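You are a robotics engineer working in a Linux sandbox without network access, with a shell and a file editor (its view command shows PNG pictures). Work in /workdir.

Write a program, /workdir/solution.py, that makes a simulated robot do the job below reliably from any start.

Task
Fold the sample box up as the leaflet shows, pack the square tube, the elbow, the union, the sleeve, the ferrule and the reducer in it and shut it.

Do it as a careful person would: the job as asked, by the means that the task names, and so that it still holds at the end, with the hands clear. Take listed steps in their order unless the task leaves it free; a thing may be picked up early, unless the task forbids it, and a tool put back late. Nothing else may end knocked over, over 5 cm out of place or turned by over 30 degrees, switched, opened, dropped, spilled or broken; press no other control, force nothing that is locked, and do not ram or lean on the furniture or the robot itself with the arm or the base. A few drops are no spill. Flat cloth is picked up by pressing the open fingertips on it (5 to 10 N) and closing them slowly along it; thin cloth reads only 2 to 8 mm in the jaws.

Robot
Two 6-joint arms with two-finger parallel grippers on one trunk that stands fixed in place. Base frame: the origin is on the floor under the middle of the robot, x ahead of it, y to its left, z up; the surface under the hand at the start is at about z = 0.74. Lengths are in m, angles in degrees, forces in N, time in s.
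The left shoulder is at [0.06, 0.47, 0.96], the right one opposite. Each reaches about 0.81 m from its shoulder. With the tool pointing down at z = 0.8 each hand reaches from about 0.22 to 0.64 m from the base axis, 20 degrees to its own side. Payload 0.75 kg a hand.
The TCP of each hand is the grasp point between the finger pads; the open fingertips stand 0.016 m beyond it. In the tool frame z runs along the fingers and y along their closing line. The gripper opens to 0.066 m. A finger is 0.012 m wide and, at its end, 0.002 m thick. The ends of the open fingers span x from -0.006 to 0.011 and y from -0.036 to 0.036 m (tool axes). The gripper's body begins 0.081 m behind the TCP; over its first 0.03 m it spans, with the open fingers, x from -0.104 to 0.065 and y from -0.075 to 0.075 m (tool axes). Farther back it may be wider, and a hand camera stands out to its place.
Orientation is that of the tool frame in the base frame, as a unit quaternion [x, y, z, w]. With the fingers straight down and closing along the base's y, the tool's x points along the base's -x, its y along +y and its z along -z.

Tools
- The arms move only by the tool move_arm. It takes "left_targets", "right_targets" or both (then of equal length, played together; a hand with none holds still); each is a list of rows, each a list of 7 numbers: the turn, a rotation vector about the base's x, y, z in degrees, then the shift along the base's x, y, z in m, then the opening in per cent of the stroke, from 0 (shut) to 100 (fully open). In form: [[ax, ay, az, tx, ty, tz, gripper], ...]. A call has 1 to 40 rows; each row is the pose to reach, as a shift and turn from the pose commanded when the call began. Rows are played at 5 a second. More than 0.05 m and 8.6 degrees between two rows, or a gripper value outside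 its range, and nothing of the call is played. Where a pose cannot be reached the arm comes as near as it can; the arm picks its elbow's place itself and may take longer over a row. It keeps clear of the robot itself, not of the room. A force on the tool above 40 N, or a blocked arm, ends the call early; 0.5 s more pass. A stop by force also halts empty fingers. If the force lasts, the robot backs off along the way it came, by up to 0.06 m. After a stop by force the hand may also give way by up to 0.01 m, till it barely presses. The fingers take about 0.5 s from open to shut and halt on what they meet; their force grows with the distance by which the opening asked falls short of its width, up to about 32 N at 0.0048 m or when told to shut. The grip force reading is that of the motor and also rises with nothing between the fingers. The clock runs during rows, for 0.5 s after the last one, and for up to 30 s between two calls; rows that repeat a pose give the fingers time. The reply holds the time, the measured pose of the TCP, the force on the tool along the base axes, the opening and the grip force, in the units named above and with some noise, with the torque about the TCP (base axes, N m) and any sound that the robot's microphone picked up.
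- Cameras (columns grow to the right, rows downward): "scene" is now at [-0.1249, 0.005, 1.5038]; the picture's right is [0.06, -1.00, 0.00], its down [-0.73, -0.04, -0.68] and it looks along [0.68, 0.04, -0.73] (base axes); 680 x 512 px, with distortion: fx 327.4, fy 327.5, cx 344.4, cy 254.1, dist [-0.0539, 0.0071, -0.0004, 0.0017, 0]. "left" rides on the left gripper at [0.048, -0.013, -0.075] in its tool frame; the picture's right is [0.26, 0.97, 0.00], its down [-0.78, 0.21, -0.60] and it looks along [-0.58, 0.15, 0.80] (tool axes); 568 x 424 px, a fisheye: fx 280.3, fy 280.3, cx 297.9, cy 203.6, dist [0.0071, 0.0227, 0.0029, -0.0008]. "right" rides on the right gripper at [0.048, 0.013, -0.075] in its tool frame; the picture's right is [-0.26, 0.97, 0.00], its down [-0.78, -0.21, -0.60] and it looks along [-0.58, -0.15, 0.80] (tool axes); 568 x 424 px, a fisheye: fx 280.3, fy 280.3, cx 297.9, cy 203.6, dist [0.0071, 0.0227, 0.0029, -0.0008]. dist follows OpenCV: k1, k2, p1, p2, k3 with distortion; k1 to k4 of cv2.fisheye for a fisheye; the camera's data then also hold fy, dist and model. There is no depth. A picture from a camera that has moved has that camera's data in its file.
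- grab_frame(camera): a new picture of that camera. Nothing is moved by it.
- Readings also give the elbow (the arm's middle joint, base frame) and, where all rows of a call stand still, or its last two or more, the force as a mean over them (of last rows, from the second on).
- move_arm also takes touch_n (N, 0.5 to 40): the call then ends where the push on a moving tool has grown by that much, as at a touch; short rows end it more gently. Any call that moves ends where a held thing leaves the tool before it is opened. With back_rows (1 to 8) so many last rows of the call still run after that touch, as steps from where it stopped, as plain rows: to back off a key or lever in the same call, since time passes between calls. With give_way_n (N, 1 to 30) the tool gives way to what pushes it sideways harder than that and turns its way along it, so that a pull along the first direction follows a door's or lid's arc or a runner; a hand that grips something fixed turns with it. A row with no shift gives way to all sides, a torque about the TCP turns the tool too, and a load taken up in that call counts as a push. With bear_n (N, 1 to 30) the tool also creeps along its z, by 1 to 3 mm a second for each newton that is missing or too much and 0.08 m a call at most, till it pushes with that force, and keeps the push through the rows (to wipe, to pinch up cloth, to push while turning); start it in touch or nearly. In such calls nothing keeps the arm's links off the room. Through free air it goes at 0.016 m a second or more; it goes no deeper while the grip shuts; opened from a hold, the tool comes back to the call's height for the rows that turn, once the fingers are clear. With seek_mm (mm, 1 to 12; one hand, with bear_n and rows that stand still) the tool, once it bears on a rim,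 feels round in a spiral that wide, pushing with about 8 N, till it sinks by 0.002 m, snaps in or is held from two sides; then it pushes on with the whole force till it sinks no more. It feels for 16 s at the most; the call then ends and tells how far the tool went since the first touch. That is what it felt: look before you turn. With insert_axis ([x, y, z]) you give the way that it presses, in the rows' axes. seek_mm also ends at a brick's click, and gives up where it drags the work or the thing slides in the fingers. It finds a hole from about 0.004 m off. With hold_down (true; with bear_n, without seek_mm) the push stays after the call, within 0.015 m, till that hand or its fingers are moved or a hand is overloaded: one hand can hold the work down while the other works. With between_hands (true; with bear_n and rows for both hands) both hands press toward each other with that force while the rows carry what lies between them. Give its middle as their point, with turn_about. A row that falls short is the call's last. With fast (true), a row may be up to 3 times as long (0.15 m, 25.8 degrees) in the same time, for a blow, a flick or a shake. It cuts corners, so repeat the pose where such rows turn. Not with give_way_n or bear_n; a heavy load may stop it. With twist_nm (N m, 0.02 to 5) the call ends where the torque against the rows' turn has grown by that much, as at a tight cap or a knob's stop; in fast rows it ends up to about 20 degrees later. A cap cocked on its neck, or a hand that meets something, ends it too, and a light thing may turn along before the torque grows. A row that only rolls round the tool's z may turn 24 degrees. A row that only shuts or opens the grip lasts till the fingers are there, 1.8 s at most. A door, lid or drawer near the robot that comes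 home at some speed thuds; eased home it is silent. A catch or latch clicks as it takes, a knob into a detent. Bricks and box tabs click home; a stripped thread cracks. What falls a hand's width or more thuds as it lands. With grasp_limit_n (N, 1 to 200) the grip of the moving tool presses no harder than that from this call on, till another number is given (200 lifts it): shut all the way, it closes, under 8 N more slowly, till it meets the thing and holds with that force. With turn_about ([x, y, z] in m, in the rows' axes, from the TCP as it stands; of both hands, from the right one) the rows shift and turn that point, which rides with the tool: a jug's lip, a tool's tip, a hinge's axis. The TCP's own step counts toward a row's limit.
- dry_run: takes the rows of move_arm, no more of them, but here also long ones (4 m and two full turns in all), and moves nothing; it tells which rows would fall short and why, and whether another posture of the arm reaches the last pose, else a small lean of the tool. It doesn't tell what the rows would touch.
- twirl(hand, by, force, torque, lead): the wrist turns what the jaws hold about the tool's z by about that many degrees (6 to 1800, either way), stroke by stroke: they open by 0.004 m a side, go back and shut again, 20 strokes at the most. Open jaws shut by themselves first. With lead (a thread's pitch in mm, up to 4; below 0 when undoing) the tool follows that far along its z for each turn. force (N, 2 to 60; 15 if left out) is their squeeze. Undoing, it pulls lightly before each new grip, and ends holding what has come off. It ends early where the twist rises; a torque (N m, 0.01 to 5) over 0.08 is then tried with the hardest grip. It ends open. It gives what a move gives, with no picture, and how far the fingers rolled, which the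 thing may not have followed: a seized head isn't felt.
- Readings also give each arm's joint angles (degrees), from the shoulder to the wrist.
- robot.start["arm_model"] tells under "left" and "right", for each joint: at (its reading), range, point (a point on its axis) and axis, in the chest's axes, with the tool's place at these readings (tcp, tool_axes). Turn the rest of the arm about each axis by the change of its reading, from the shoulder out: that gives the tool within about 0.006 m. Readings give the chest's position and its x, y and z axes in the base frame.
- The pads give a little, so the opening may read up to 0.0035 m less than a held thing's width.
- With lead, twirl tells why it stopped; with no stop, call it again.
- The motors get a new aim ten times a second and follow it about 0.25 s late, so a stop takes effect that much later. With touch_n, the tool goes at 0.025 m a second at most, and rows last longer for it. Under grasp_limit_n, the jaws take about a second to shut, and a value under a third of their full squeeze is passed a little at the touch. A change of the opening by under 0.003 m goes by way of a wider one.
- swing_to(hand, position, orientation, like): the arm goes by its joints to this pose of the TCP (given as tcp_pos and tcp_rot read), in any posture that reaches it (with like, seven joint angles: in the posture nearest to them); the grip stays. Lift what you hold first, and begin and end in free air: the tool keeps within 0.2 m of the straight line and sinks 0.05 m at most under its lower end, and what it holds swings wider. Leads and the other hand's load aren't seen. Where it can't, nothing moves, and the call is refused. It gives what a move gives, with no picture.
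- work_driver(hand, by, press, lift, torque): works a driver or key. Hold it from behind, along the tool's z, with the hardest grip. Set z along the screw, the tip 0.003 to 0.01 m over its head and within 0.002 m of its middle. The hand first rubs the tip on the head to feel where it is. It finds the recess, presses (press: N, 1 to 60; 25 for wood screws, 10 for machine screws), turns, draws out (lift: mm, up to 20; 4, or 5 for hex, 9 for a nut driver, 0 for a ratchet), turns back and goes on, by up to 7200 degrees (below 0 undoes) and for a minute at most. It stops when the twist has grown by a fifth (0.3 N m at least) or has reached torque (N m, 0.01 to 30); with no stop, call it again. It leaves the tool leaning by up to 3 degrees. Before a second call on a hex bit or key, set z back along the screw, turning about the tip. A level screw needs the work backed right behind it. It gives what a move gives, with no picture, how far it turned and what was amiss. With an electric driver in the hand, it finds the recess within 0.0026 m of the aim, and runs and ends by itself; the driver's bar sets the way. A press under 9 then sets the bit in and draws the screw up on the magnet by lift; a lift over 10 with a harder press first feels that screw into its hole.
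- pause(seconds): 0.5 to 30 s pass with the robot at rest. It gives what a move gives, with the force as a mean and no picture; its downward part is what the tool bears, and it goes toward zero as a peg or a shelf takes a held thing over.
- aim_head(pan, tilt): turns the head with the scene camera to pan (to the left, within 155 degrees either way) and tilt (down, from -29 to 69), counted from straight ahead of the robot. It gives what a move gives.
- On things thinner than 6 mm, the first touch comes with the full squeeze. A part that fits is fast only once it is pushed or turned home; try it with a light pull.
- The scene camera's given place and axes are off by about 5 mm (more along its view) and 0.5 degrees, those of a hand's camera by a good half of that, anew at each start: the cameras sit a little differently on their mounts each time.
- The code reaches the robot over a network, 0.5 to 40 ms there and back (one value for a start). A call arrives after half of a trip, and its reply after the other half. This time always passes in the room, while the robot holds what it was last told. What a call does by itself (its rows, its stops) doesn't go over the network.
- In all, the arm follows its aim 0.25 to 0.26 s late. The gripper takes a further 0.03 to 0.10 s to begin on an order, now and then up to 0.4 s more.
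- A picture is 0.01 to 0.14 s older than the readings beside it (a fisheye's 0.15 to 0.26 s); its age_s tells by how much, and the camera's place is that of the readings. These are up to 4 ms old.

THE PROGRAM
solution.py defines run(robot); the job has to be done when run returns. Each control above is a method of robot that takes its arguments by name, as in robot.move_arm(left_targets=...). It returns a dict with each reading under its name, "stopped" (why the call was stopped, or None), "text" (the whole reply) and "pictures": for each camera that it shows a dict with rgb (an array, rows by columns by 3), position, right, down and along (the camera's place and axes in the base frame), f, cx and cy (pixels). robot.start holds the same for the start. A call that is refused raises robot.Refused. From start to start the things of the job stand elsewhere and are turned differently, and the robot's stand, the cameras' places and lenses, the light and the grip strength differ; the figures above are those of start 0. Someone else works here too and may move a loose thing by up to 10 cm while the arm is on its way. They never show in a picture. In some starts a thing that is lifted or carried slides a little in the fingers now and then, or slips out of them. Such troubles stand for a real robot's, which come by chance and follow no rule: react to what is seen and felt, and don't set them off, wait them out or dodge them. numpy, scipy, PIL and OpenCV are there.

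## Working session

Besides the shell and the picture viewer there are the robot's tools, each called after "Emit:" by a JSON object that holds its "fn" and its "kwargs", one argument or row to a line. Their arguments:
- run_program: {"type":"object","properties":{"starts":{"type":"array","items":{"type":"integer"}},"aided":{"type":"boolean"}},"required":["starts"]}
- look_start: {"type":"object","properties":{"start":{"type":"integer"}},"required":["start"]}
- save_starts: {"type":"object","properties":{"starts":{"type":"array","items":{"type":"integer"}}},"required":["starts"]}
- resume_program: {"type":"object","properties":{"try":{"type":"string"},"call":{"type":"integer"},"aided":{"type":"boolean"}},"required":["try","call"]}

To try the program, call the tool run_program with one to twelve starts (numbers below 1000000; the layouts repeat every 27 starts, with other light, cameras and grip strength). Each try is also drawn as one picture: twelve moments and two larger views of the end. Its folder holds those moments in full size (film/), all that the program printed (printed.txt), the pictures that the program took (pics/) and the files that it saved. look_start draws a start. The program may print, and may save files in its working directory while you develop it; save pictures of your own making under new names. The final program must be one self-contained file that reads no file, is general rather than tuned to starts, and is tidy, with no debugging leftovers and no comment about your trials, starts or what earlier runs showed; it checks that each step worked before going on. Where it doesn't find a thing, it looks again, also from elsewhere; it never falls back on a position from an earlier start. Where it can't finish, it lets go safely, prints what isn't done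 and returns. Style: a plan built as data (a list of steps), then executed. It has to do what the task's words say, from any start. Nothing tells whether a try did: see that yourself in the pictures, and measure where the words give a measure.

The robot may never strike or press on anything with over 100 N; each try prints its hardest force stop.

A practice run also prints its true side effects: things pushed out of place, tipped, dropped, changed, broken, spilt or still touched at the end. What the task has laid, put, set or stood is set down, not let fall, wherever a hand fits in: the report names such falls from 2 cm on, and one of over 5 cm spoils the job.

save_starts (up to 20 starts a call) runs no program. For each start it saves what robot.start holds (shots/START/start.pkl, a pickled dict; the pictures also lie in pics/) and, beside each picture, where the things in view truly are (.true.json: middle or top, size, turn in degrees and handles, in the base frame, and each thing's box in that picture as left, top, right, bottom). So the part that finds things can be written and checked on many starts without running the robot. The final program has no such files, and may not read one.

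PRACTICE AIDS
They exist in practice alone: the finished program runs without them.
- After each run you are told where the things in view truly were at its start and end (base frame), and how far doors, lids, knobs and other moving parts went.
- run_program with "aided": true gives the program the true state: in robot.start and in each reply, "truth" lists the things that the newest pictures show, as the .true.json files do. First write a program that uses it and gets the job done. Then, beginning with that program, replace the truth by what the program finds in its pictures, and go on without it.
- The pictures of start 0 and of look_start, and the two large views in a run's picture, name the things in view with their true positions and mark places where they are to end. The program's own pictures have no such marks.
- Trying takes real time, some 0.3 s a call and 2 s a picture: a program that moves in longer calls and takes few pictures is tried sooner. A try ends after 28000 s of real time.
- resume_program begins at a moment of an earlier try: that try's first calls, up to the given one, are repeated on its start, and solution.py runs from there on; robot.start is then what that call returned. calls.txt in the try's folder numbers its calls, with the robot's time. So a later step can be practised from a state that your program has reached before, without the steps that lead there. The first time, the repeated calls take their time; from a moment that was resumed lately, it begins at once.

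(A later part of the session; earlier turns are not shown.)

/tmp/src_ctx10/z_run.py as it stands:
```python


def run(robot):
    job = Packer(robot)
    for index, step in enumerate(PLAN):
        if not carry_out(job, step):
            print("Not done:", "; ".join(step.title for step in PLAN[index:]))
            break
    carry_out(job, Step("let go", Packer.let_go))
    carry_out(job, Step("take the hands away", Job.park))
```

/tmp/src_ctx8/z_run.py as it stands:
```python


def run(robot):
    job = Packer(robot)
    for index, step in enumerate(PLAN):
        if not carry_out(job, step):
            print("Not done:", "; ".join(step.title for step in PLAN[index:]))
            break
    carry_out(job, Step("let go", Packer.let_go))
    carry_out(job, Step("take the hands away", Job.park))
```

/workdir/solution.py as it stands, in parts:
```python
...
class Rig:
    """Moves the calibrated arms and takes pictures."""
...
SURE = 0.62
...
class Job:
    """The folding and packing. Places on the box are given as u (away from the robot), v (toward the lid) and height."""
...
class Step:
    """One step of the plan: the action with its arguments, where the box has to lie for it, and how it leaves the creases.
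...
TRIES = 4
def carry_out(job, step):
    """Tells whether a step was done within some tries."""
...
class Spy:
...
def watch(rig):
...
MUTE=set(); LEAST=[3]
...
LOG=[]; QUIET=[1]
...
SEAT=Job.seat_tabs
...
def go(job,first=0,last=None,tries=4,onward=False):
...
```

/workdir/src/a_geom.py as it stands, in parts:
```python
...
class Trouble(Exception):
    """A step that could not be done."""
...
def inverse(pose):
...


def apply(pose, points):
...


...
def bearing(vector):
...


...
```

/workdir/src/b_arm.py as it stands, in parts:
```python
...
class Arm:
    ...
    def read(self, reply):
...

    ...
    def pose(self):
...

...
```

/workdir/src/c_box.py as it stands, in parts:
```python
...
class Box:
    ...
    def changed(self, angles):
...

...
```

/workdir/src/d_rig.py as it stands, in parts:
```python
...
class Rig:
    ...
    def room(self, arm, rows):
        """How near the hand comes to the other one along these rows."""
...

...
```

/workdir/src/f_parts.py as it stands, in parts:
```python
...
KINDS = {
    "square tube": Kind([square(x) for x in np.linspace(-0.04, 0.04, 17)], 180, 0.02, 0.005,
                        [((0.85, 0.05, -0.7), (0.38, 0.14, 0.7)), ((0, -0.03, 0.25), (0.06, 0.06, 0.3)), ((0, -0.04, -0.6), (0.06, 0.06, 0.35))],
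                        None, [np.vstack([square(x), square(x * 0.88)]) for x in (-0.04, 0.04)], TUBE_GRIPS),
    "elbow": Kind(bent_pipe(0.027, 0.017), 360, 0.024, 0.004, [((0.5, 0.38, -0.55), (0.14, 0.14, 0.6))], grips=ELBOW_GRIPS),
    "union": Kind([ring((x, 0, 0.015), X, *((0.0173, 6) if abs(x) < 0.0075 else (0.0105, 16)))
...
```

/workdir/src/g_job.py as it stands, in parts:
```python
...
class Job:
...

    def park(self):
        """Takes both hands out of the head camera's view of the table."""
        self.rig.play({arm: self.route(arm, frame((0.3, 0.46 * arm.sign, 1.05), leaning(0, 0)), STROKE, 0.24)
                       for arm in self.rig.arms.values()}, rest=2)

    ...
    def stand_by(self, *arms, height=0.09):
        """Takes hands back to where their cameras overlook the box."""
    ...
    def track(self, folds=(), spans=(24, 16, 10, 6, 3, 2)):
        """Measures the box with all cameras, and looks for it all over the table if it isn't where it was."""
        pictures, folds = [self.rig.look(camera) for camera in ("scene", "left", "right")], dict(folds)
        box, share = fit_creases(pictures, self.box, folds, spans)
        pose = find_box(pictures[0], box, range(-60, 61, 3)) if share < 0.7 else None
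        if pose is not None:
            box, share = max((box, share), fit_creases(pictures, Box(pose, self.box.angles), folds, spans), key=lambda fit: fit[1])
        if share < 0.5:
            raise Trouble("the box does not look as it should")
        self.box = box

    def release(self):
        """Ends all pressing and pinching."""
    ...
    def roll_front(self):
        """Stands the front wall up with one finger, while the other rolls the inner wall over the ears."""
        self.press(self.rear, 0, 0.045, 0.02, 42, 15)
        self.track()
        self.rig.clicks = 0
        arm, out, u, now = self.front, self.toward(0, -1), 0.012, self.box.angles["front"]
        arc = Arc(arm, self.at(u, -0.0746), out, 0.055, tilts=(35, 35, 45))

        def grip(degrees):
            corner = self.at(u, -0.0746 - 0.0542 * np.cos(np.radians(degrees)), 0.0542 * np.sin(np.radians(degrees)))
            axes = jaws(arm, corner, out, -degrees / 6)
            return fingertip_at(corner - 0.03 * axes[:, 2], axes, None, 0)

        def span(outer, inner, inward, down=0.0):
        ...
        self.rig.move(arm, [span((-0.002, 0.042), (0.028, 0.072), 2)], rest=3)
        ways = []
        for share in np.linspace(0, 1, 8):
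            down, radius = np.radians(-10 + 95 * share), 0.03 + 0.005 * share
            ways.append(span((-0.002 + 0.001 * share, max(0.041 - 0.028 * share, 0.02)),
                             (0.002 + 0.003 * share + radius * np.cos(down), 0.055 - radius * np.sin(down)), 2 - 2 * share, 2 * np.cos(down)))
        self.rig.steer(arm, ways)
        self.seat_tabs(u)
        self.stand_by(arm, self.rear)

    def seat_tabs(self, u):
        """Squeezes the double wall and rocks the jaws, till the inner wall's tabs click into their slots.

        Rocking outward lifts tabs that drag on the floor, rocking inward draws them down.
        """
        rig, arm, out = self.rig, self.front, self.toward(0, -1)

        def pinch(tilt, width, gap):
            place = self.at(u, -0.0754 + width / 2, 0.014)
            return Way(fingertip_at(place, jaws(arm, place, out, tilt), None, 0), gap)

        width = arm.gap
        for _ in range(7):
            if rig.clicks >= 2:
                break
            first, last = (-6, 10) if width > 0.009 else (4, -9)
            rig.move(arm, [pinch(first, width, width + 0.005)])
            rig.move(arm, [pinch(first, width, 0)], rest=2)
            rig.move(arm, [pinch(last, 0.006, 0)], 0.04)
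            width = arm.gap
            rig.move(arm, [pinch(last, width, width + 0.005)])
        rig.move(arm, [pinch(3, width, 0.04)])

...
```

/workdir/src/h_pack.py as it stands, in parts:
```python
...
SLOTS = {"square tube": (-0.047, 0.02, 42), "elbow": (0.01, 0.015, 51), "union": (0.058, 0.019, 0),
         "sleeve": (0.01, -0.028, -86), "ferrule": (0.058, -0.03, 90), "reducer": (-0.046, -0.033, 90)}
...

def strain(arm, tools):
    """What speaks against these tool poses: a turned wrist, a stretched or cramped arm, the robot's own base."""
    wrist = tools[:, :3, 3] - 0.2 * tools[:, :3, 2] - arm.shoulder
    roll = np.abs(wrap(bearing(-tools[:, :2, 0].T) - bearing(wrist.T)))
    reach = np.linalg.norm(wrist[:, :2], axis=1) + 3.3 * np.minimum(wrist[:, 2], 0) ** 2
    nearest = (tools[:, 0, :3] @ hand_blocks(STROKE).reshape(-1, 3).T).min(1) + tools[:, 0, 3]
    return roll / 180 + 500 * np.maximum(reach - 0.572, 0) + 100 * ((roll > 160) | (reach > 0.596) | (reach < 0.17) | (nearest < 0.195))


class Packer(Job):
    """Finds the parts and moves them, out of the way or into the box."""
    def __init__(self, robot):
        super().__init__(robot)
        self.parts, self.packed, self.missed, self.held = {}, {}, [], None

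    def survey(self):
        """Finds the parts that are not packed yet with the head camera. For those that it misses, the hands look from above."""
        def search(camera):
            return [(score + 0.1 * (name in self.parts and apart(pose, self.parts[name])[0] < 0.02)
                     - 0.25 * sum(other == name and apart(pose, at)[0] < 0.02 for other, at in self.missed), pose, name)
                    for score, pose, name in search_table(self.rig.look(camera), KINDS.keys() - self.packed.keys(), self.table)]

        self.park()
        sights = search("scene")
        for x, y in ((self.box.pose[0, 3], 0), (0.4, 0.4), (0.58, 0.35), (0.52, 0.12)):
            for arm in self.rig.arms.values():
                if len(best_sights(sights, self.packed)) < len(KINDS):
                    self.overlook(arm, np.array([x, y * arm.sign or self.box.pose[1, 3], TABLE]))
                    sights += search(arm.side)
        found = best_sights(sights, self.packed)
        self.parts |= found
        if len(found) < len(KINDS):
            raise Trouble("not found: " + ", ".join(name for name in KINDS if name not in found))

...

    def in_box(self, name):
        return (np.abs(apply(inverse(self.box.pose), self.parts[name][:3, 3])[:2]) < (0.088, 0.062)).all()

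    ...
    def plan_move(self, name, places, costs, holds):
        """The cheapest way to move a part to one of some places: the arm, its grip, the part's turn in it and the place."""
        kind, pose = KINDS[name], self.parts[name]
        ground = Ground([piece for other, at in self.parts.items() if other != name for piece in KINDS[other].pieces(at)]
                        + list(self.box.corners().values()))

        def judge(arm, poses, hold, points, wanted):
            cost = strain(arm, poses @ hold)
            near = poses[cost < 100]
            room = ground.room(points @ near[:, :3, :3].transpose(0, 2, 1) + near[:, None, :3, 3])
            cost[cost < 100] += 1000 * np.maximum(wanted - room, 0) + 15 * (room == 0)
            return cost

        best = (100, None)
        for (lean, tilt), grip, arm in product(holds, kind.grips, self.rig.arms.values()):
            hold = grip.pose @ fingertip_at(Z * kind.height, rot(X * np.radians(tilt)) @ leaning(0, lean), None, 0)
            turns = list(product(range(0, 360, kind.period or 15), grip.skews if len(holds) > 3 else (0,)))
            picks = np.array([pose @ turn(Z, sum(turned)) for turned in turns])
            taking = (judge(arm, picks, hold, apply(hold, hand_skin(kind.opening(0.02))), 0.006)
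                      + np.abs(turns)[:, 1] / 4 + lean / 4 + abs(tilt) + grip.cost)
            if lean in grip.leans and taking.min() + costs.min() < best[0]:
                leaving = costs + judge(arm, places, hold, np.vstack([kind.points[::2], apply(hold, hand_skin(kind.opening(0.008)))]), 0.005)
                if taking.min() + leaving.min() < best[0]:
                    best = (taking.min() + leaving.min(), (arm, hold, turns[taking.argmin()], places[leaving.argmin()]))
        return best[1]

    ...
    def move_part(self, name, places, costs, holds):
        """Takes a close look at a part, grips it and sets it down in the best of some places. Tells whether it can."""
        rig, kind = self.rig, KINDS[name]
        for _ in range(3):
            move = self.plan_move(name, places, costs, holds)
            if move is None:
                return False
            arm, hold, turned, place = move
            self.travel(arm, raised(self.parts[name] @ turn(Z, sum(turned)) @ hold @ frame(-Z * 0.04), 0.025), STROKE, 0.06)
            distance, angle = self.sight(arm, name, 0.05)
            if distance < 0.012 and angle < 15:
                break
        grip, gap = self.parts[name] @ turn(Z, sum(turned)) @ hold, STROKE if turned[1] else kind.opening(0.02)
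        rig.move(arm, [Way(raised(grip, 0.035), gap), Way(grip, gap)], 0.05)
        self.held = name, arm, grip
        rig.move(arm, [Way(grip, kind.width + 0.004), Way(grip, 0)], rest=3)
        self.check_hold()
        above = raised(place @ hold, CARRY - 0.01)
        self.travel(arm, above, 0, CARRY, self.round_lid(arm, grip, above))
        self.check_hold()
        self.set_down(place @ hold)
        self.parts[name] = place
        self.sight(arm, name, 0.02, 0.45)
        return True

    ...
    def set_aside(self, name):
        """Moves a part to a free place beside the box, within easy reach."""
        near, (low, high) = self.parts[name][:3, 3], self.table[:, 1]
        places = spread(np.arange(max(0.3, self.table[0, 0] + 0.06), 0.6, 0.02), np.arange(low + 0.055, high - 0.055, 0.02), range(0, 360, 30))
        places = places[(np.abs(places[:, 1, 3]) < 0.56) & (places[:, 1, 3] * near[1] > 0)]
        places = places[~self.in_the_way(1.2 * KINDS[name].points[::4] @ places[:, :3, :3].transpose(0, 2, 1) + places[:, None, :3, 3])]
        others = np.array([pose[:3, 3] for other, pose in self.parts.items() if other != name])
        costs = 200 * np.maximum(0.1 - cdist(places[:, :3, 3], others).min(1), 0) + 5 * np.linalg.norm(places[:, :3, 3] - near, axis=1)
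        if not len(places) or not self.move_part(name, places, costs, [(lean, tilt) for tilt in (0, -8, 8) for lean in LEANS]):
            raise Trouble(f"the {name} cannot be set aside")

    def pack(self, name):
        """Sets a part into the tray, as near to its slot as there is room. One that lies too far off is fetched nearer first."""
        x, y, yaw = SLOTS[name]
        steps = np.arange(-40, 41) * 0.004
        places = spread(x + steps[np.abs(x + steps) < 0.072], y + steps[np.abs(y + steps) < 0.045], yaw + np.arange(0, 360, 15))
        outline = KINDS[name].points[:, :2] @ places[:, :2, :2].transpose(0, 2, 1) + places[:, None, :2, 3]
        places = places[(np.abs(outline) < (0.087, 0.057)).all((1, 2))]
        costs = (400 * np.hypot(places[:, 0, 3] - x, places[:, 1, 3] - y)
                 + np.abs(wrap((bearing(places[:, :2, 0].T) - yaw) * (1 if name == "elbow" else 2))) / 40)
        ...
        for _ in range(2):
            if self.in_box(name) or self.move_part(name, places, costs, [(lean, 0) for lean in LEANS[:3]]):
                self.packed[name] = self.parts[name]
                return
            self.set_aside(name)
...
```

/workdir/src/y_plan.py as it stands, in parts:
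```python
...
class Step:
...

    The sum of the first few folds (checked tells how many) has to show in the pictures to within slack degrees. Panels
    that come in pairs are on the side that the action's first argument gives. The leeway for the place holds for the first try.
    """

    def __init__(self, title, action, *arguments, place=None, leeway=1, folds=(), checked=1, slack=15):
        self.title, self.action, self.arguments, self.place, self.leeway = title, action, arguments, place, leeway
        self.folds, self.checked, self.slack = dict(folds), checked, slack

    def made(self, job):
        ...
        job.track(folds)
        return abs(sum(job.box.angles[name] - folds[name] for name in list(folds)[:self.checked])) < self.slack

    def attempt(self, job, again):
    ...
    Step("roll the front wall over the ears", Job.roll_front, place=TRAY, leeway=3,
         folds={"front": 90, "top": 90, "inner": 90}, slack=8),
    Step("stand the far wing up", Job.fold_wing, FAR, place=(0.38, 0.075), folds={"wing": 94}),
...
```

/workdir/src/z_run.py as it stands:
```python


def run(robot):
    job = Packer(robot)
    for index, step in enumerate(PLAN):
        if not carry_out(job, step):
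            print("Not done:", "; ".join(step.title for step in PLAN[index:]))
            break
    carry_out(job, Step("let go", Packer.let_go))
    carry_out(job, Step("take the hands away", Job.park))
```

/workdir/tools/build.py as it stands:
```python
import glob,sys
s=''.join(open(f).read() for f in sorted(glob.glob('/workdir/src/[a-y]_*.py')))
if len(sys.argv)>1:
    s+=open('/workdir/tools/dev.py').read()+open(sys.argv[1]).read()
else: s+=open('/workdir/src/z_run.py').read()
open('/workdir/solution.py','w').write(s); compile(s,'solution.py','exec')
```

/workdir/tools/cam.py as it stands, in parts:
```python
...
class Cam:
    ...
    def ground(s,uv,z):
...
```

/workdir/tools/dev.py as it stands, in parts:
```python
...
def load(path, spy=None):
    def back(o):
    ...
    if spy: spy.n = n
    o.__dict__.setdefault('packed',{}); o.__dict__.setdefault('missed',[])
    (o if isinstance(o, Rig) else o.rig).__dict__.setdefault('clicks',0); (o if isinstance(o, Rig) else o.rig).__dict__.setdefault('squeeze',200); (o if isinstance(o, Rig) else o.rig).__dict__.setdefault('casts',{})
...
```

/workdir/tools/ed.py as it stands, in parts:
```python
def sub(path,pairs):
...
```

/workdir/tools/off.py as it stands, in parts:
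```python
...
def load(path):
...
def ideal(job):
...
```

```bash
cd /workdir; cp -r src keep/src_098; python3 - <<'E'
exec(open('tools/ed.py').read())
sub('src/g_job.py',[
('''    def park(self):''','''    def locked(self):
        """Tells whether both tabs of the inner wall were heard to click into their slots."""
        return self.rig.clicks >= 2

    def park(self):'''),
('''        self.box = box

    def release''','''        self.box = box.changed({"top": 90, "inner": 90}) if self.locked() else box

    def release'''),
('''        self.rig.clicks = 0
''',''),
('''        self.stand_by(arm, self.rear)

    def seat_tabs''','''        self.stand_by(arm, self.rear)
        if not self.locked():
            raise Trouble("the tabs have not clicked home")

    def seat_tabs'''),
('''            if rig.clicks >= 2:
''','''            if self.locked():
'''),
])
sub('src/y_plan.py',[
('''    that come in pairs are on the side that the action's first argument gives. The leeway for the place holds for the first try.
    """

    def __init__(self, title, action, *arguments, place=None, leeway=1, folds=(), checked=1, slack=15):''',
'''    that come in pairs are on the side that the action's first argument gives. The leeway for the place holds for the first try.
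    A step that locks the front wall is only done once the tabs have clicked.
    """

    def __init__(self, title, action, *arguments, place=None, leeway=1, folds=(), checked=1, slack=15, locks=False):'''),
('self.folds, self.checked, self.slack = dict(folds), checked, slack','self.folds, self.checked, self.slack, self.locks = dict(folds), checked, slack, locks'),
('''        return abs(sum(job.box.angles[name] - folds[name] for name in list(folds)[:self.checked])) < self.slack
''','''        miss = sum(job.box.angles[name] - folds[name] for name in list(folds)[:self.checked])
        return abs(miss) < self.slack and (job.locked() or not self.locks)
'''),
('"inner": 90}, slack=8),','"inner": 90}, slack=8, locks=True),'),
])
sub('src/g_job.py',[('''        if not self.locked():
            raise Trouble("the tabs have not clicked home")
''','')])
sub('src/h_pack.py',[
('self.parts, self.packed, self.missed, self.held = {}, {}, [], None','self.parts, self.laid, self.packed, self.missed, self.held = {}, {}, {}, [], None'),
('''For those that it misses, the hands look from above."""
''','''For those that it misses, the hands look from above.

        A part that was let go in the tray counts as lying there, unless it shows clearly elsewhere.
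        """
'''),
('''        sights = search("scene")
''','''        sights = search("scene") + [(0.9, pose, name) for name, pose in self.laid.items() if self.in_box(pose)]
'''),
('''    def in_box(self, name):
        return (np.abs(apply(inverse(self.box.pose), self.parts[name][:3, 3])[:2])''','''    def in_box(self, pose):
        return (np.abs(apply(inverse(self.box.pose), pose[:3, 3])[:2])'''),
('if self.in_box(name) or','if self.in_box(self.parts[name]) or'),
('        self.parts[name] = place\n','        self.parts[name] = self.laid[name] = place\n'),
('''        best = (100, None)
''','''        costs = costs + 40 * (ground.room(carried(kind.points, places)) == 0)
        best = (100, None)
'''),
('room = ground.room(points @ near[:, :3, :3].transpose(0, 2, 1) + near[:, None, :3, 3])','room = ground.room(carried(points, poses[cost < 100]))'),
('''            near = poses[cost < 100]
''',''),
('1.2 * KINDS[name].points[::4] @ places[:, :3, :3].transpose(0, 2, 1) + places[:, None, :3, 3])]','carried(1.2 * KINDS[name].points[::4], places))]'),
('''        outline = KINDS[name].points[:, :2] @ places[:, :2, :2].transpose(0, 2, 1) + places[:, None, :2, 3]
        places = places[(np.abs(outline) < (0.087, 0.057)).all((1, 2))]
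''','''        places = places[(np.abs(carried(KINDS[name].points, places)[..., :2]) < (0.087, 0.057)).all((1, 2))]
'''),
('''def strain(arm, tools):''','''def carried(points, poses):
    """A set of points as it lies at each of some poses."""
    return points @ poses[:, :3, :3].transpose(0, 2, 1) + poses[:, None, :3, 3]


def strain(arm, tools):'''),
])
sub('tools/dev.py',[("o.__dict__.setdefault('packed',{});","o.__dict__.setdefault('packed',{}); o.__dict__.setdefault('laid',{});")])
E
grep -n "def changed" -A4 src/c_box.py; grep -n "in_box" src/* tools/* exp/full*.py; cat /tmp/m1.py | head -30; cat tools/lib.py
```

```text
77:    def changed(self, angles):
78-        return Box(self.pose, self.angles | angles)
79-
80-    def frames(self):
81-        """For each panel, the motion that takes its flat outline to where it is."""
src/h_pack.py:50:        sights = search("scene") + [(0.9, pose, name) for name, pose in self.laid.items() if self.in_box(pose)]
src/h_pack.py:67:    def in_box(self, pose):
src/h_pack.py:197:            if self.in_box(self.parts[name]) or self.move_part(name, places, costs, [(lean, 0) for lean in LEANS[:3]]):
exec(open('/workdir/tools/off.py').read())
import copy
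run=sys.argv[1]; steps=[int(a) for a in sys.argv[2:]]
def state(i): return glob.glob(f'{run}/s{i}_*.pkl')[0]
def trk(job,folds=(),spans=None): job.box.angles|=dict(folds)
Job.track=trk
Job.seat_tabs=lambda job,u: None
Job.meet_edge=lambda job,arc,down: (job.rig.move(arc.arm,[arc.rock(-6,0.01,down=4),arc.rock(-6,0,5,3)]),True)[1]
Job.feel=lambda job,arc,ways,d: (job.rig.move(arc.arm,ways),0)[1]
def trial(i,dx,dy,da):
    job=load(state(i-1)); ideal(job)
    for a in job.rig.arms.values(): a.goal=a.pose
    place=[s.place for s in PLAN[:i+1] if s.place][-1]
    T=job.square(*place[:3])
    job.box.pose=frame((dx/1000,dy/1000*job.front.sign,0))@T@turn(Z,da*job.front.sign)
    try:
        job.stand_by(job.front,job.rear)
        PLAN[i].action(job,*PLAN[i].arguments); return ''
    except Trouble as t: return str(t)
    finally: TRACKS.clear()
for i in steps:
    job=load(state(i-1)); place=[s.place for s in PLAN[:i+1] if s.place][-1]; T=job.square(*place[:3])
    out=f'{i} flip {job.flip} was {((job.box.pose-T)[:2,3]*(1000,1000*job.front.sign)).round()} {wrap(bearing(job.box.pose[:3,0])-bearing(T[:3,0]))*job.front.sign:.1f} | '
    for name,unit_,vals in (('x',(1,0,0),(5,10,15,20,30,45)),('y',(0,1,0),(10,20,30,45)),('a',(0,0,1),(3,6,9,14))):
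        for sg in (1,-1):
            ok=0
            for v in vals:
                r=trial(i,*(np.array(unit_)*v*sg))
                if r: break
                ok=v
import glob,pickle,json,os,sys
from PIL import Image,ImageDraw
for f in sorted(glob.glob('/workdir/src/[a-y]_*.py')): exec(compile(open(f).read(),f,'exec'))
np.set_printoptions(precision=4,suppress=True,linewidth=200)
def loadpic(png):
    d=json.load(open(png[:-4]+'.json')); d['rgb']=np.array(Image.open(png).convert('RGB')); p=Picture(d); p.cast=p.table_cast(); return p
def truth(s):
    seen={}
    for c in ['scene','left','right']:
        for t in json.load(open(f'/workdir/shots/{s}/pics/000_{c}.true.json'))['things']: seen.setdefault(t['name'],t)
    return seen
def unpack_pic(d):
    rgb=cv2.imdecode(np.frombuffer(d['png'],np.uint8),1); P=d['pose']
    p=Picture(dict(rgb=rgb,right=P[:3,0],down=P[:3,1],along=P[:3,2],position=P[:3,3],f=d['focal'][0],fy=d['focal'][1],cx=d['centre'][0],cy=d['centre'][1],dist=d['dist'],model='fisheye' if d['fisheye'] else None))
    p.cast=d.get('cast') or p.table_cast()
    dark = p.light < np.percentile(p.light, 90) - 0.95
    dark &= p.warmth < np.median(p.warmth[dark]) + 0.3
    p.hidden = cv2.dilate(cv2.morphologyEx(dark.astype(np.float32), cv2.MORPH_OPEN, np.ones((4, 4))), np.ones((5, 5)))
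    return p
def true_pose(n,t):
    c=np.array(t['centre']); P=frame((c[0],c[1],TABLE))@turn(Z,t['yaw'])
    if n=='elbow': P=P@turn(Z,45)@frame((0,-.0105,0))
    return P
```

```bash
cd /workdir; cat > /tmp/q1.py <<'E'
exec(open('/workdir/tools/off.py').read())
import time
def plan_only(job,name,places,costs,holds):
    t=time.time(); m=job.plan_move(name,places,costs,holds)
    arm,hold,turned,place=m
    print(name,arm.side,((place-job.box.pose)[:2,3]*1000).round(),round(bearing(place[:3,0])),SLOTS[name],f'{time.time()-t:.1f}s')
    job.parts[name]=place; return True
Packer.move_part=plan_only
for f,fix in (('runs/098_start2007/s21_489.pkl',0),('runs/098_start2007/s16_441.pkl',0),('runs/098_start2007/s16_441.pkl',1),(glob.glob('runs/098_start2005/s16_*.pkl')[0],0),(glob.glob('runs/098_start2005/s16_*.pkl')[0],1)):
    job=load(f); ideal(job); print(f,fix,{k:round(job.box.angles[k]) for k in ('front','top','inner')})
    if fix: job.box.angles|={'top':90,'inner':90}
    for n in KINDS:
        if n not in job.packed: job.pack(n)
E
python3 /tmp/q1.py
```

```text
runs/098_start2007/s21_489.pkl 0 {'front': 90, 'top': 61, 'inner': 78}
reducer right [-45. -34.] 91 (-0.046, -0.033, 90) 0.5s
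runs/098_start2007/s16_441.pkl 0 {'front': 90, 'top': 61, 'inner': 78}
square tube left [-47.  -9.] -122 (-0.047, 0.02, 42) 0.2s
elbow left [10. 11.] -143 (0.01, 0.015, 51) 0.6s
union left [ 62. -12.] 1 (0.058, 0.019, 0) 0.5s
sleeve right [ 19. -40.] 95 (0.01, -0.028, -86) 0.5s
ferrule right [ 58. -29.] 91 (0.058, -0.03, 90) 0.2s
reducer right [-45. -34.] 91 (-0.046, -0.033, 90) 0.5s
runs/098_start2007/s16_441.pkl 1 {'front': 90, 'top': 61, 'inner': 78}
square tube left [-47.  19.] -137 (-0.047, 0.02, 42) 0.1s
elbow left [10. 11.] 67 (0.01, 0.015, 51) 0.6s
union left [58. 20.] -179 (0.058, 0.019, 0) 0.3s
sleeve right [ 10. -32.] 95 (0.01, -0.028, -86) 0.3s
ferrule right [ 58. -29.] 76 (0.058, -0.03, 90) 0.2s
reducer right [-45. -34.] 91 (-0.046, -0.033, 90) 0.4s
runs/098_start2005/s16_443.pkl 0 {'front': 90, 'top': 69, 'inner': 107}
square tube left [-47.  20.] -139 (-0.047, 0.02, 42) 0.1s
elbow left [14. 15.] 65 (0.01, 0.015, 51) 0.6s
union left [58. 18.] 179 (0.058, 0.019, 0) 0.4s
sleeve right [ 10. -32.] 93 (0.01, -0.028, -86) 0.4s
ferrule right [ 58. -31.] 89 (0.058, -0.03, 90) 0.2s
reducer right [-46. -33.] 89 (-0.046, -0.033, 90) 0.2s
runs/098_start2005/s16_443.pkl 1 {'front': 90, 'top': 69, 'inner': 107}
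square tube left [-47.  20.] -139 (-0.047, 0.02, 42) 0.1s
elbow left [14. 15.] 65 (0.01, 0.015, 51) 0.7s
union left [58. 18.] 179 (0.058, 0.019, 0) 0.3s
sleeve right [ 10. -32.] 93 (0.01, -0.028, -86) 0.5s
ferrule right [ 58. -31.] 89 (0.058, -0.03, 90) 0.2s
reducer right [-46. -33.] 89 (-0.046, -0.033, 90) 0.2s
```

```bash
cd /workdir; cat > exp/full3.py <<'E'
def run(robot):
    spy=Spy(robot); job=Packer(spy); watch(job.rig)
    MUTE.update('l r Rbe Lbe Rfe Lfe Rside Lside'.split())
    mode=int(os.getcwd().rstrip('/').split('start')[-1])%3 if 'start' in os.getcwd() else int(robot.start['left_tcp_pos'][0]*1e4)%3
    print('mode',mode)
    shove=Job.shove
    def logged(job,target,height): LOG.append('S'); shove(job,target,height)
    Job.shove=logged
    if mode==0:
        take=Rig.take_up
        def take_up(rig):
            cmd=Rig.command
            def refuse(*a): raise rig.robot.Refused('test')
            Rig.command=refuse
            try: take(rig)
            finally: Rig.command=cmd
            LOG.append('REFUSED')
        Rig.take_up=take_up
    else:
        seat,steer=Job.seat_tabs,Rig.steer
        def skip(job,u):
            Job.seat_tabs=seat; LOG.append('SKIPPED')
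            lock=Job.locked; Job.locked=lambda j: True
            try: SEAT(job,u)
            finally: Job.locked=lock
        Job.seat_tabs=skip
        if mode==2:
            def half(rig,arm,ways,*a):
                Rig.steer=steer; LOG.append('HALF'); steer(rig,arm,ways[:6],*a)
            Rig.steer=half
        sight=Packer.sight; todo={'reducer','square tube'} if mode==1 else {'union'}
        def failing(job,arm,name,distance,least=SURE):
            if least<SURE and name in todo and job.in_box(job.parts[name]):
                todo.discard(name); LOG.append('FORCED'); least=9
            return sight(job,arm,name,distance,least)
        Packer.sight=failing
    go(job,tries=TRIES)
    carry_out(job, Step("let go", Packer.let_go))
    carry_out(job, Step("take the hands away", Job.park))
E
python3 tools/build.py && python3 tools/lint.py; python3 tools/build.py exp/full3.py; python3 -m py_compile solution.py
```

```text
unused def run 1920
long [(1455, 152), (1606, 156), (1631, 155), (1638, 156), (1640, 155), (1812, 151), (1815, 151)]
```

Emit:
{"fn": "run_program", "kwargs": {
  "starts": [2007,2008,2009,2011,2012,2014],
  "aided": true
}}

```text
start 2007: the program ran to its end; ended at 1082 s after 560 calls; force stops 0; side effects: none; picture: runs/099_start2007/film.png
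truly, at the start (base frame, m): sample box middle [0.415, 0.087, 0.741], turned 151.0 degrees; square tube middle [0.484, 0.297, 0.751], turned -168.0 degrees; sample box inside top [0.414, 0.086, 0.742], turned 151.0 degrees; elbow middle [0.502, 0.389, 0.752], turned -116.0 degrees; union middle [0.291, 0.39, 0.755], turned 6.0 degrees; sleeve middle [0.43, -0.368, 0.75], turned -90.0 degrees; ferrule middle [0.687, -0.41, 0.751], turned -78.0 degrees; reducer middle [0.362, -0.328, 0.755], turned -70.0 degrees; sample box front wall middle [0.465, 0.176, 0.741], turned to -0.0 degrees (shut 90.0, open 0.0); sample box right side middle [0.303, 0.15, 0.741], turned to 0.0 degrees (shut 90.0, open 0.0); sample box right front ear middle [0.353, 0.238, 0.741], turned to -0.0 degrees (shut 90.0, open 0.0); sample box wall top middle [0.479, 0.201, 0.741], turned to -0.0 degrees (shut 90.0, open 0.0); sample box inner wall middle [0.493, 0.226, 0.741], turned to -0.0 degrees (shut 90.0, open 0.0); sample box back wall middle [0.365, -0.002, 0.741], turned to -0.0 degrees (shut 90.0, open 0.0); sample box right back ear middle [0.254, 0.062, 0.741], turned to 0.0 degrees (shut 90.0, open 0.0); sample box left side middle [0.526, 0.024, 0.741], turned to -0.0 degrees (shut 90.0, open 0.0)
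truly, at the end (base frame, m): sample box middle [0.352, 0.0, 0.741], turned -179.0 degrees; sample box inside top [0.352, -0.001, 0.742], turned -179.0 degrees
truly, parts that move: sample box front wall turns from 90 (shut) to 0 (open) degrees: -0 at the start, -0.1 to 90.5 on the way, 89.5 at the end; sample box right side turns from 90 (shut) to 0 (open) degrees: 0 at the start, 0 to 160.5 on the way, 89.6 at the end; sample box right front ear turns from 90 (shut) to 0 (open) degrees: -0 at the start, -58 to 171.5 on the way, 89.6 at the end; sample box wall top turns from 90 (shut) to 0 (open) degrees: -0 at the start, -0.2 to 158.3 on the way, 94.7 at the end; sample box inner wall turns from 90 (shut) to 0 (open) degrees: -0 at the start, -0 to 114.2 on the way, 85.8 at the end; sample box back wall turns from 90 (shut) to 0 (open) degrees: -0 at the start, -1.8 to 90.5 on the way, 87.9 at the end; sample box right back ear turns from 90 (shut) to 0 (open) degrees: 0 at the start, -68.9 to 172 on the way, 89.8 at the end; sample box left side turns from 90 (shut) to 0 (open) degrees: -0 at the start, -0 to 163.9 on the way, 89.6 at the end
mode 0
roll the front wall over the ears: the fold is not as it should be
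DONE t 1074.9

start 2008: the program ran to its end; ended at 1063 s after 535 calls; force stops 0; side effects: none; picture: runs/099_start2008/film.png
truly, at the start (base frame, m): sample box middle [0.416, -0.04, 0.741], turned 28.0 degrees; square tube middle [0.338, 0.325, 0.75], turned -141.0 degrees; sample box inside top [0.415, -0.039, 0.742], turned 28.0 degrees; elbow middle [0.563, 0.3, 0.752], turned -120.0 degrees; union middle [0.638, -0.095, 0.755], turned 57.0 degrees; sleeve middle [0.312, -0.533, 0.75], turned -92.0 degrees; ferrule middle [0.474, -0.352, 0.751], turned 138.0 degrees; reducer middle [0.349, -0.43, 0.755], turned 151.0 degrees; sample box back wall middle [0.368, 0.049, 0.741], turned to -0.0 degrees (shut 90.0, open 0.0); sample box lid middle [0.321, 0.135, 0.741], turned to -0.0 degrees (shut 90.0, open 0.0); sample box left front ear middle [0.352, -0.19, 0.741], turned to -0.0 degrees (shut 90.0, open 0.0); sample box left back ear middle [0.255, -0.012, 0.741], turned to 0.0 degrees (shut 90.0, open 0.0); sample box right back ear middle [0.48, 0.109, 0.741], turned to 0.0 degrees (shut 90.0, open 0.0); sample box left lid wing middle [0.215, 0.082, 0.741], turned to 0.0 degrees (shut 90.0, open 0.0); sample box right lid wing middle [0.423, 0.195, 0.741], turned to 0.0 degrees (shut 90.0, open 0.0); sample box inner wall middle [0.492, -0.181, 0.741], turned to -0.0 degrees (shut 90.0, open 0.0)
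truly, at the end (base frame, m): sample box middle [0.348, -0.004, 0.741], turned 0.0 degrees; sample box inside top [0.348, -0.003, 0.742], turned 0.0 degrees
truly, parts that move: sample box back wall turns from 90 (shut) to 0 (open) degrees: -0 at the start, -0.2 to 90.5 on the way, 88.2 at the end; sample box lid turns from 90 (shut) to 0 (open) degrees: -0 at the start, -0.9 to 93 on the way, 93 at the end; sample box left front ear turns from 90 (shut) to 0 (open) degrees: -0 at the start, -59.4 to 171 on the way, 89.6 at the end; sample box left back ear turns from 90 (shut) to 0 (open) degrees: 0 at the start, -71.1 to 172 on the way, 90.1 at the end; sample box right back ear turns from 90 (shut) to 0 (open) degrees: 0 at the start, -80.7 to 172 on the way, 94 at the end; sample box left lid wing turns from 90 (shut) to 0 (open) degrees: 0 at the start, 0 to 172 on the way, 91.9 at the end; sample box right lid wing turns from 90 (shut) to 0 (open) degrees: 0 at the start, 0 to 172 on the way, 91.5 at the end; sample box inner wall turns from 90 (shut) to 0 (open) degrees: -0 at the start, -0 to 108.1 on the way, 82.5 at the end
mode 1
roll the front wall over the ears: the fold is not as it should be
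pack the square tube: the square tube is not where it should be
pack the reducer: the reducer is not where it should be
DONE t 1055.8

start 2009: the program ran to its end; ended at 1044 s after 514 calls; force stops 0; side effects: none; picture: runs/099_start2009/film.png
truly, at the start (base frame, m): sample box middle [0.484, 0.119, 0.741], turned 172.0 degrees; square tube middle [0.733, 0.267, 0.75], turned 4.0 degrees; sample box inside top [0.484, 0.118, 0.742], turned 172.0 degrees; elbow middle [0.411, 0.423, 0.752], turned -130.0 degrees; union middle [0.32, 0.476, 0.755], turned 10.0 degrees; sleeve middle [0.567, -0.289, 0.75], turned -70.0 degrees; ferrule middle [0.39, -0.387, 0.751], turned 51.0 degrees; reducer middle [0.564, -0.195, 0.755], turned -25.0 degrees; sample box right lid wing middle [0.338, -0.065, 0.741], turned to 0.0 degrees (shut 90.0, open 0.0); sample box right front ear middle [0.372, 0.238, 0.741], turned to -0.0 degrees (shut 90.0, open 0.0); sample box right back ear middle [0.343, 0.037, 0.741], turned to 0.0 degrees (shut 90.0, open 0.0); sample box right side middle [0.358, 0.137, 0.741], turned to 0.0 degrees (shut 90.0, open 0.0); sample box front wall middle [0.499, 0.22, 0.741], turned to -0.0 degrees (shut 90.0, open 0.0); sample box lid middle [0.456, -0.079, 0.741], turned to 0.0 degrees (shut 90.0, open 0.0); sample box wall top middle [0.503, 0.249, 0.741], turned to -0.0 degrees (shut 90.0, open 0.0); sample box inner wall middle [0.507, 0.277, 0.741], turned to -0.0 degrees (shut 90.0, open 0.0)
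truly, at the end (base frame, m): sample box middle [0.347, -0.005, 0.741], turned -180.0 degrees; sample box inside top [0.347, -0.006, 0.742], turned -180.0 degrees
truly, parts that move: sample box right lid wing turns from 90 (shut) to 0 (open) degrees: 0 at the start, 0 to 172 on the way, 91.5 at the end; sample box right front ear turns from 90 (shut) to 0 (open) degrees: -0 at the start, -58.3 to 172 on the way, 89.6 at the end; sample box right back ear turns from 90 (shut) to 0 (open) degrees: 0 at the start, -69.4 to 172 on the way, 90.1 at the end; sample box right side turns from 90 (shut) to 0 (open) degrees: 0 at the start, 0 to 160.7 on the way, 89.8 at the end; sample box front wall turns from 90 (shut) to 0 (open) degrees: -0 at the start, -0.1 to 90.5 on the way, 89.5 at the end; sample box lid turns from 90 (shut) to 0 (open) degrees: 0 at the start, -0.9 to 93.3 on the way, 93.3 at the end; sample box wall top turns from 90 (shut) to 0 (open) degrees: -0 at the start, -0.1 to 158.5 on the way, 96.8 at the end; sample box inner wall turns from 90 (shut) to 0 (open) degrees: -0 at the start, -0 to 108.4 on the way, 82.4 at the end
mode 2
roll the front wall over the ears: the fold is not as it should be
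pack the union: the union is not where it should be
DONE t 1036.7

start 2011: the program ran to its end; ended at 1076 s after 548 calls; force stops 0; side effects: none; picture: runs/099_start2011/film.png
truly, at the start (base frame, m): sample box middle [0.441, -0.031, 0.741], turned -163.0 degrees; square tube middle [0.492, 0.389, 0.75], turned -116.0 degrees; sample box inside top [0.441, -0.032, 0.742], turned -163.0 degrees; elbow middle [0.504, 0.268, 0.752], turned -134.0 degrees; union middle [0.301, 0.371, 0.755], turned 148.0 degrees; sleeve middle [0.547, -0.319, 0.752], turned -10.0 degrees; ferrule middle [0.344, -0.324, 0.751], turned -121.0 degrees; reducer middle [0.425, -0.368, 0.755], turned -96.0 degrees; sample box right lid wing middle [0.388, -0.26, 0.741], turned to 0.0 degrees (shut 90.0, open 0.0); sample box lid middle [0.5, -0.221, 0.741], turned to -0.0 degrees (shut 90.0, open 0.0); sample box back wall middle [0.471, -0.128, 0.741], turned to -0.0 degrees (shut 90.0, open 0.0); sample box right back ear middle [0.349, -0.165, 0.741], turned to 0.0 degrees (shut 90.0, open 0.0); sample box inner wall middle [0.393, 0.122, 0.741], turned to -0.0 degrees (shut 90.0, open 0.0); sample box lid flap middle [0.528, -0.311, 0.741], turned to -0.0 degrees (shut 90.0, open 0.0); sample box wall top middle [0.402, 0.095, 0.741], turned to -0.0 degrees (shut 90.0, open 0.0); sample box front wall middle [0.41, 0.067, 0.741], turned to -0.0 degrees (shut 90.0, open 0.0)
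truly, at the end (base frame, m): sample box middle [0.355, -0.002, 0.741], turned 180.0 degrees; sample box inside top [0.355, -0.004, 0.742], turned 180.0 degrees
truly, parts that move: sample box right lid wing turns from 90 (shut) to 0 (open) degrees: 0 at the start, 0 to 172 on the way, 91.6 at the end; sample box lid turns from 90 (shut) to 0 (open) degrees: -0 at the start, -1.7 to 93.5 on the way, 93.5 at the end; sample box back wall turns from 90 (shut) to 0 (open) degrees: -0 at the start, -0.2 to 90.5 on the way, 88.4 at the end; sample box right back ear turns from 90 (shut) to 0 (open) degrees: 0 at the start, -68.8 to 172 on the way, 90.1 at the end; sample box inner wall turns from 90 (shut) to 0 (open) degrees: -0 at the start, -0 to 107.9 on the way, 82.9 at the end; sample box lid flap turns from 90 (shut) to 0 (open) degrees: -0 at the start, -0 to 122.4 on the way, 85.7 at the end; sample box wall top turns from 90 (shut) to 0 (open) degrees: -0 at the start, -0.1 to 158.2 on the way, 96.9 at the end; sample box front wall turns from 90 (shut) to 0 (open) degrees: -0 at the start, -0.1 to 90.5 on the way, 89.5 at the end
mode 1
roll the front wall over the ears: the fold is not as it should be
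pack the square tube: the square tube is not where it should be
pack the reducer: the reducer is not where it should be
DONE t 1068.1

start 2012: the program ran to its end; ended at 1012 s after 508 calls; force stops 0; side effects: none; picture: runs/099_start2012/film.png
truly, at the start (base frame, m): sample box middle [0.386, -0.025, 0.741], turned 164.0 degrees; square tube middle [0.628, 0.258, 0.75], turned 51.0 degrees; sample box inside top [0.386, -0.026, 0.742], turned 164.0 degrees; elbow middle [0.521, 0.361, 0.752], turned -139.0 degrees; union middle [0.303, 0.22, 0.755], turned -155.0 degrees; sleeve middle [0.611, -0.386, 0.75], turned 11.0 degrees; ferrule middle [0.332, -0.377, 0.751], turned 43.0 degrees; reducer middle [0.562, -0.447, 0.755], turned 15.0 degrees; sample box left lid wing middle [0.443, -0.253, 0.741], turned to 0.0 degrees (shut 90.0, open 0.0); sample box lid middle [0.33, -0.216, 0.741], turned to -0.0 degrees (shut 90.0, open 0.0); sample box left back ear middle [0.48, -0.158, 0.741], turned to 0.0 degrees (shut 90.0, open 0.0); sample box lid flap middle [0.303, -0.306, 0.741], turned to 0.0 degrees (shut 90.0, open 0.0); sample box right front ear middle [0.292, 0.109, 0.741], turned to -0.0 degrees (shut 90.0, open 0.0); sample box front wall middle [0.415, 0.073, 0.741], turned to -0.0 degrees (shut 90.0, open 0.0); sample box wall top middle [0.423, 0.101, 0.741], turned to -0.0 degrees (shut 90.0, open 0.0); sample box back wall middle [0.358, -0.122, 0.741], turned to -0.0 degrees (shut 90.0, open 0.0)
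truly, at the end (base frame, m): sample box middle [0.347, -0.001, 0.741], turned -179.0 degrees; sample box inside top [0.347, -0.002, 0.742], turned -179.0 degrees
truly, parts that move: sample box left lid wing turns from 90 (shut) to 0 (open) degrees: 0 at the start, 0 to 172 on the way, 91 at the end; sample box lid turns from 90 (shut) to 0 (open) degrees: -0 at the start, -0.9 to 93.5 on the way, 93.5 at the end; sample box left back ear turns from 90 (shut) to 0 (open) degrees: 0 at the start, -79 to 172 on the way, 90 at the end; sample box lid flap turns from 90 (shut) to 0 (open) degrees: 0 at the start, 0 to 122.6 on the way, 85.5 at the end; sample box right front ear turns from 90 (shut) to 0 (open) degrees: -0 at the start, -59.1 to 170.7 on the way, 89.6 at the end; sample box front wall turns from 90 (shut) to 0 (open) degrees: -0 at the start, -0.1 to 90.5 on the way, 89.5 at the end; sample box wall top turns from 90 (shut) to 0 (open) degrees: -0 at the start, -0.2 to 158.4 on the way, 96.9 at the end; sample box back wall turns from 90 (shut) to 0 (open) degrees: -0 at the start, -0.5 to 90.5 on the way, 87.9 at the end
mode 2
roll the front wall over the ears: the fold is not as it should be
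pack the union: the union is not where it should be
DONE t 1003.9

start 2014: the program ran to its end; ended at 1066 s after 536 calls; force stops 0; side effects: none; picture: runs/099_start2014/film.png
truly, at the start (base frame, m): sample box middle [0.395, 0.043, 0.741], turned -178.0 degrees; square tube middle [0.353, 0.344, 0.75], turned -90.0 degrees; sample box inside top [0.395, 0.042, 0.742], turned -178.0 degrees; elbow middle [0.528, 0.306, 0.752], turned -105.0 degrees; union middle [0.55, 0.446, 0.755], turned -179.0 degrees; sleeve middle [0.49, -0.416, 0.75], turned -154.0 degrees; ferrule middle [0.627, -0.251, 0.751], turned 78.0 degrees; reducer middle [0.672, -0.335, 0.755], turned 78.0 degrees; sample box wall top middle [0.39, 0.174, 0.741], turned to -0.0 degrees (shut 90.0, open 0.0); sample box front wall middle [0.391, 0.145, 0.741], turned to -0.0 degrees (shut 90.0, open 0.0); sample box inner wall middle [0.389, 0.203, 0.741], turned to -0.0 degrees (shut 90.0, open 0.0); sample box right front ear middle [0.263, 0.139, 0.741], turned to -0.0 degrees (shut 90.0, open 0.0); sample box left front ear middle [0.519, 0.149, 0.741], turned to -0.0 degrees (shut 90.0, open 0.0); sample box right side middle [0.267, 0.038, 0.741], turned to 0.0 degrees (shut 90.0, open 0.0); sample box left side middle [0.523, 0.048, 0.741], turned to 0.0 degrees (shut 90.0, open 0.0); sample box back wall middle [0.399, -0.059, 0.741], turned to -0.0 degrees (shut 90.0, open 0.0)
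truly, at the end (base frame, m): sample box middle [0.35, -0.002, 0.741], turned 179.0 degrees; sample box inside top [0.35, -0.003, 0.742], turned 179.0 degrees
truly, parts that move: sample box wall top turns from 90 (shut) to 0 (open) degrees: -0 at the start, -0.2 to 158.3 on the way, 95.6 at the end; sample box front wall turns from 90 (shut) to 0 (open) degrees: -0 at the start, -0.2 to 90.5 on the way, 89.5 at the end; sample box inner wall turns from 90 (shut) to 0 (open) degrees: -0 at the start, -0 to 106.1 on the way, 83.6 at the end; sample box right front ear turns from 90 (shut) to 0 (open) degrees: -0 at the start, -60.1 to 172 on the way, 89.6 at the end; sample box left front ear turns from 90 (shut) to 0 (open) degrees: -0 at the start, -71.8 to 171.1 on the way, 89.6 at the end; sample box right side turns from 90 (shut) to 0 (open) degrees: 0 at the start, 0 to 161.1 on the way, 89.7 at the end; sample box left side turns from 90 (shut) to 0 (open) degrees: 0 at the start, 0 to 163.5 on the way, 89.7 at the end; sample box back wall turns from 90 (shut) to 0 (open) degrees: -0 at the start, -0.2 to 90.5 on the way, 87.9 at the end
mode 1
roll the front wall over the ears: the fold is not as it should be
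pack the square tube: the square tube is not where it should be
pack the reducer: the reducer is not where it should be
DONE t 1058.3
```

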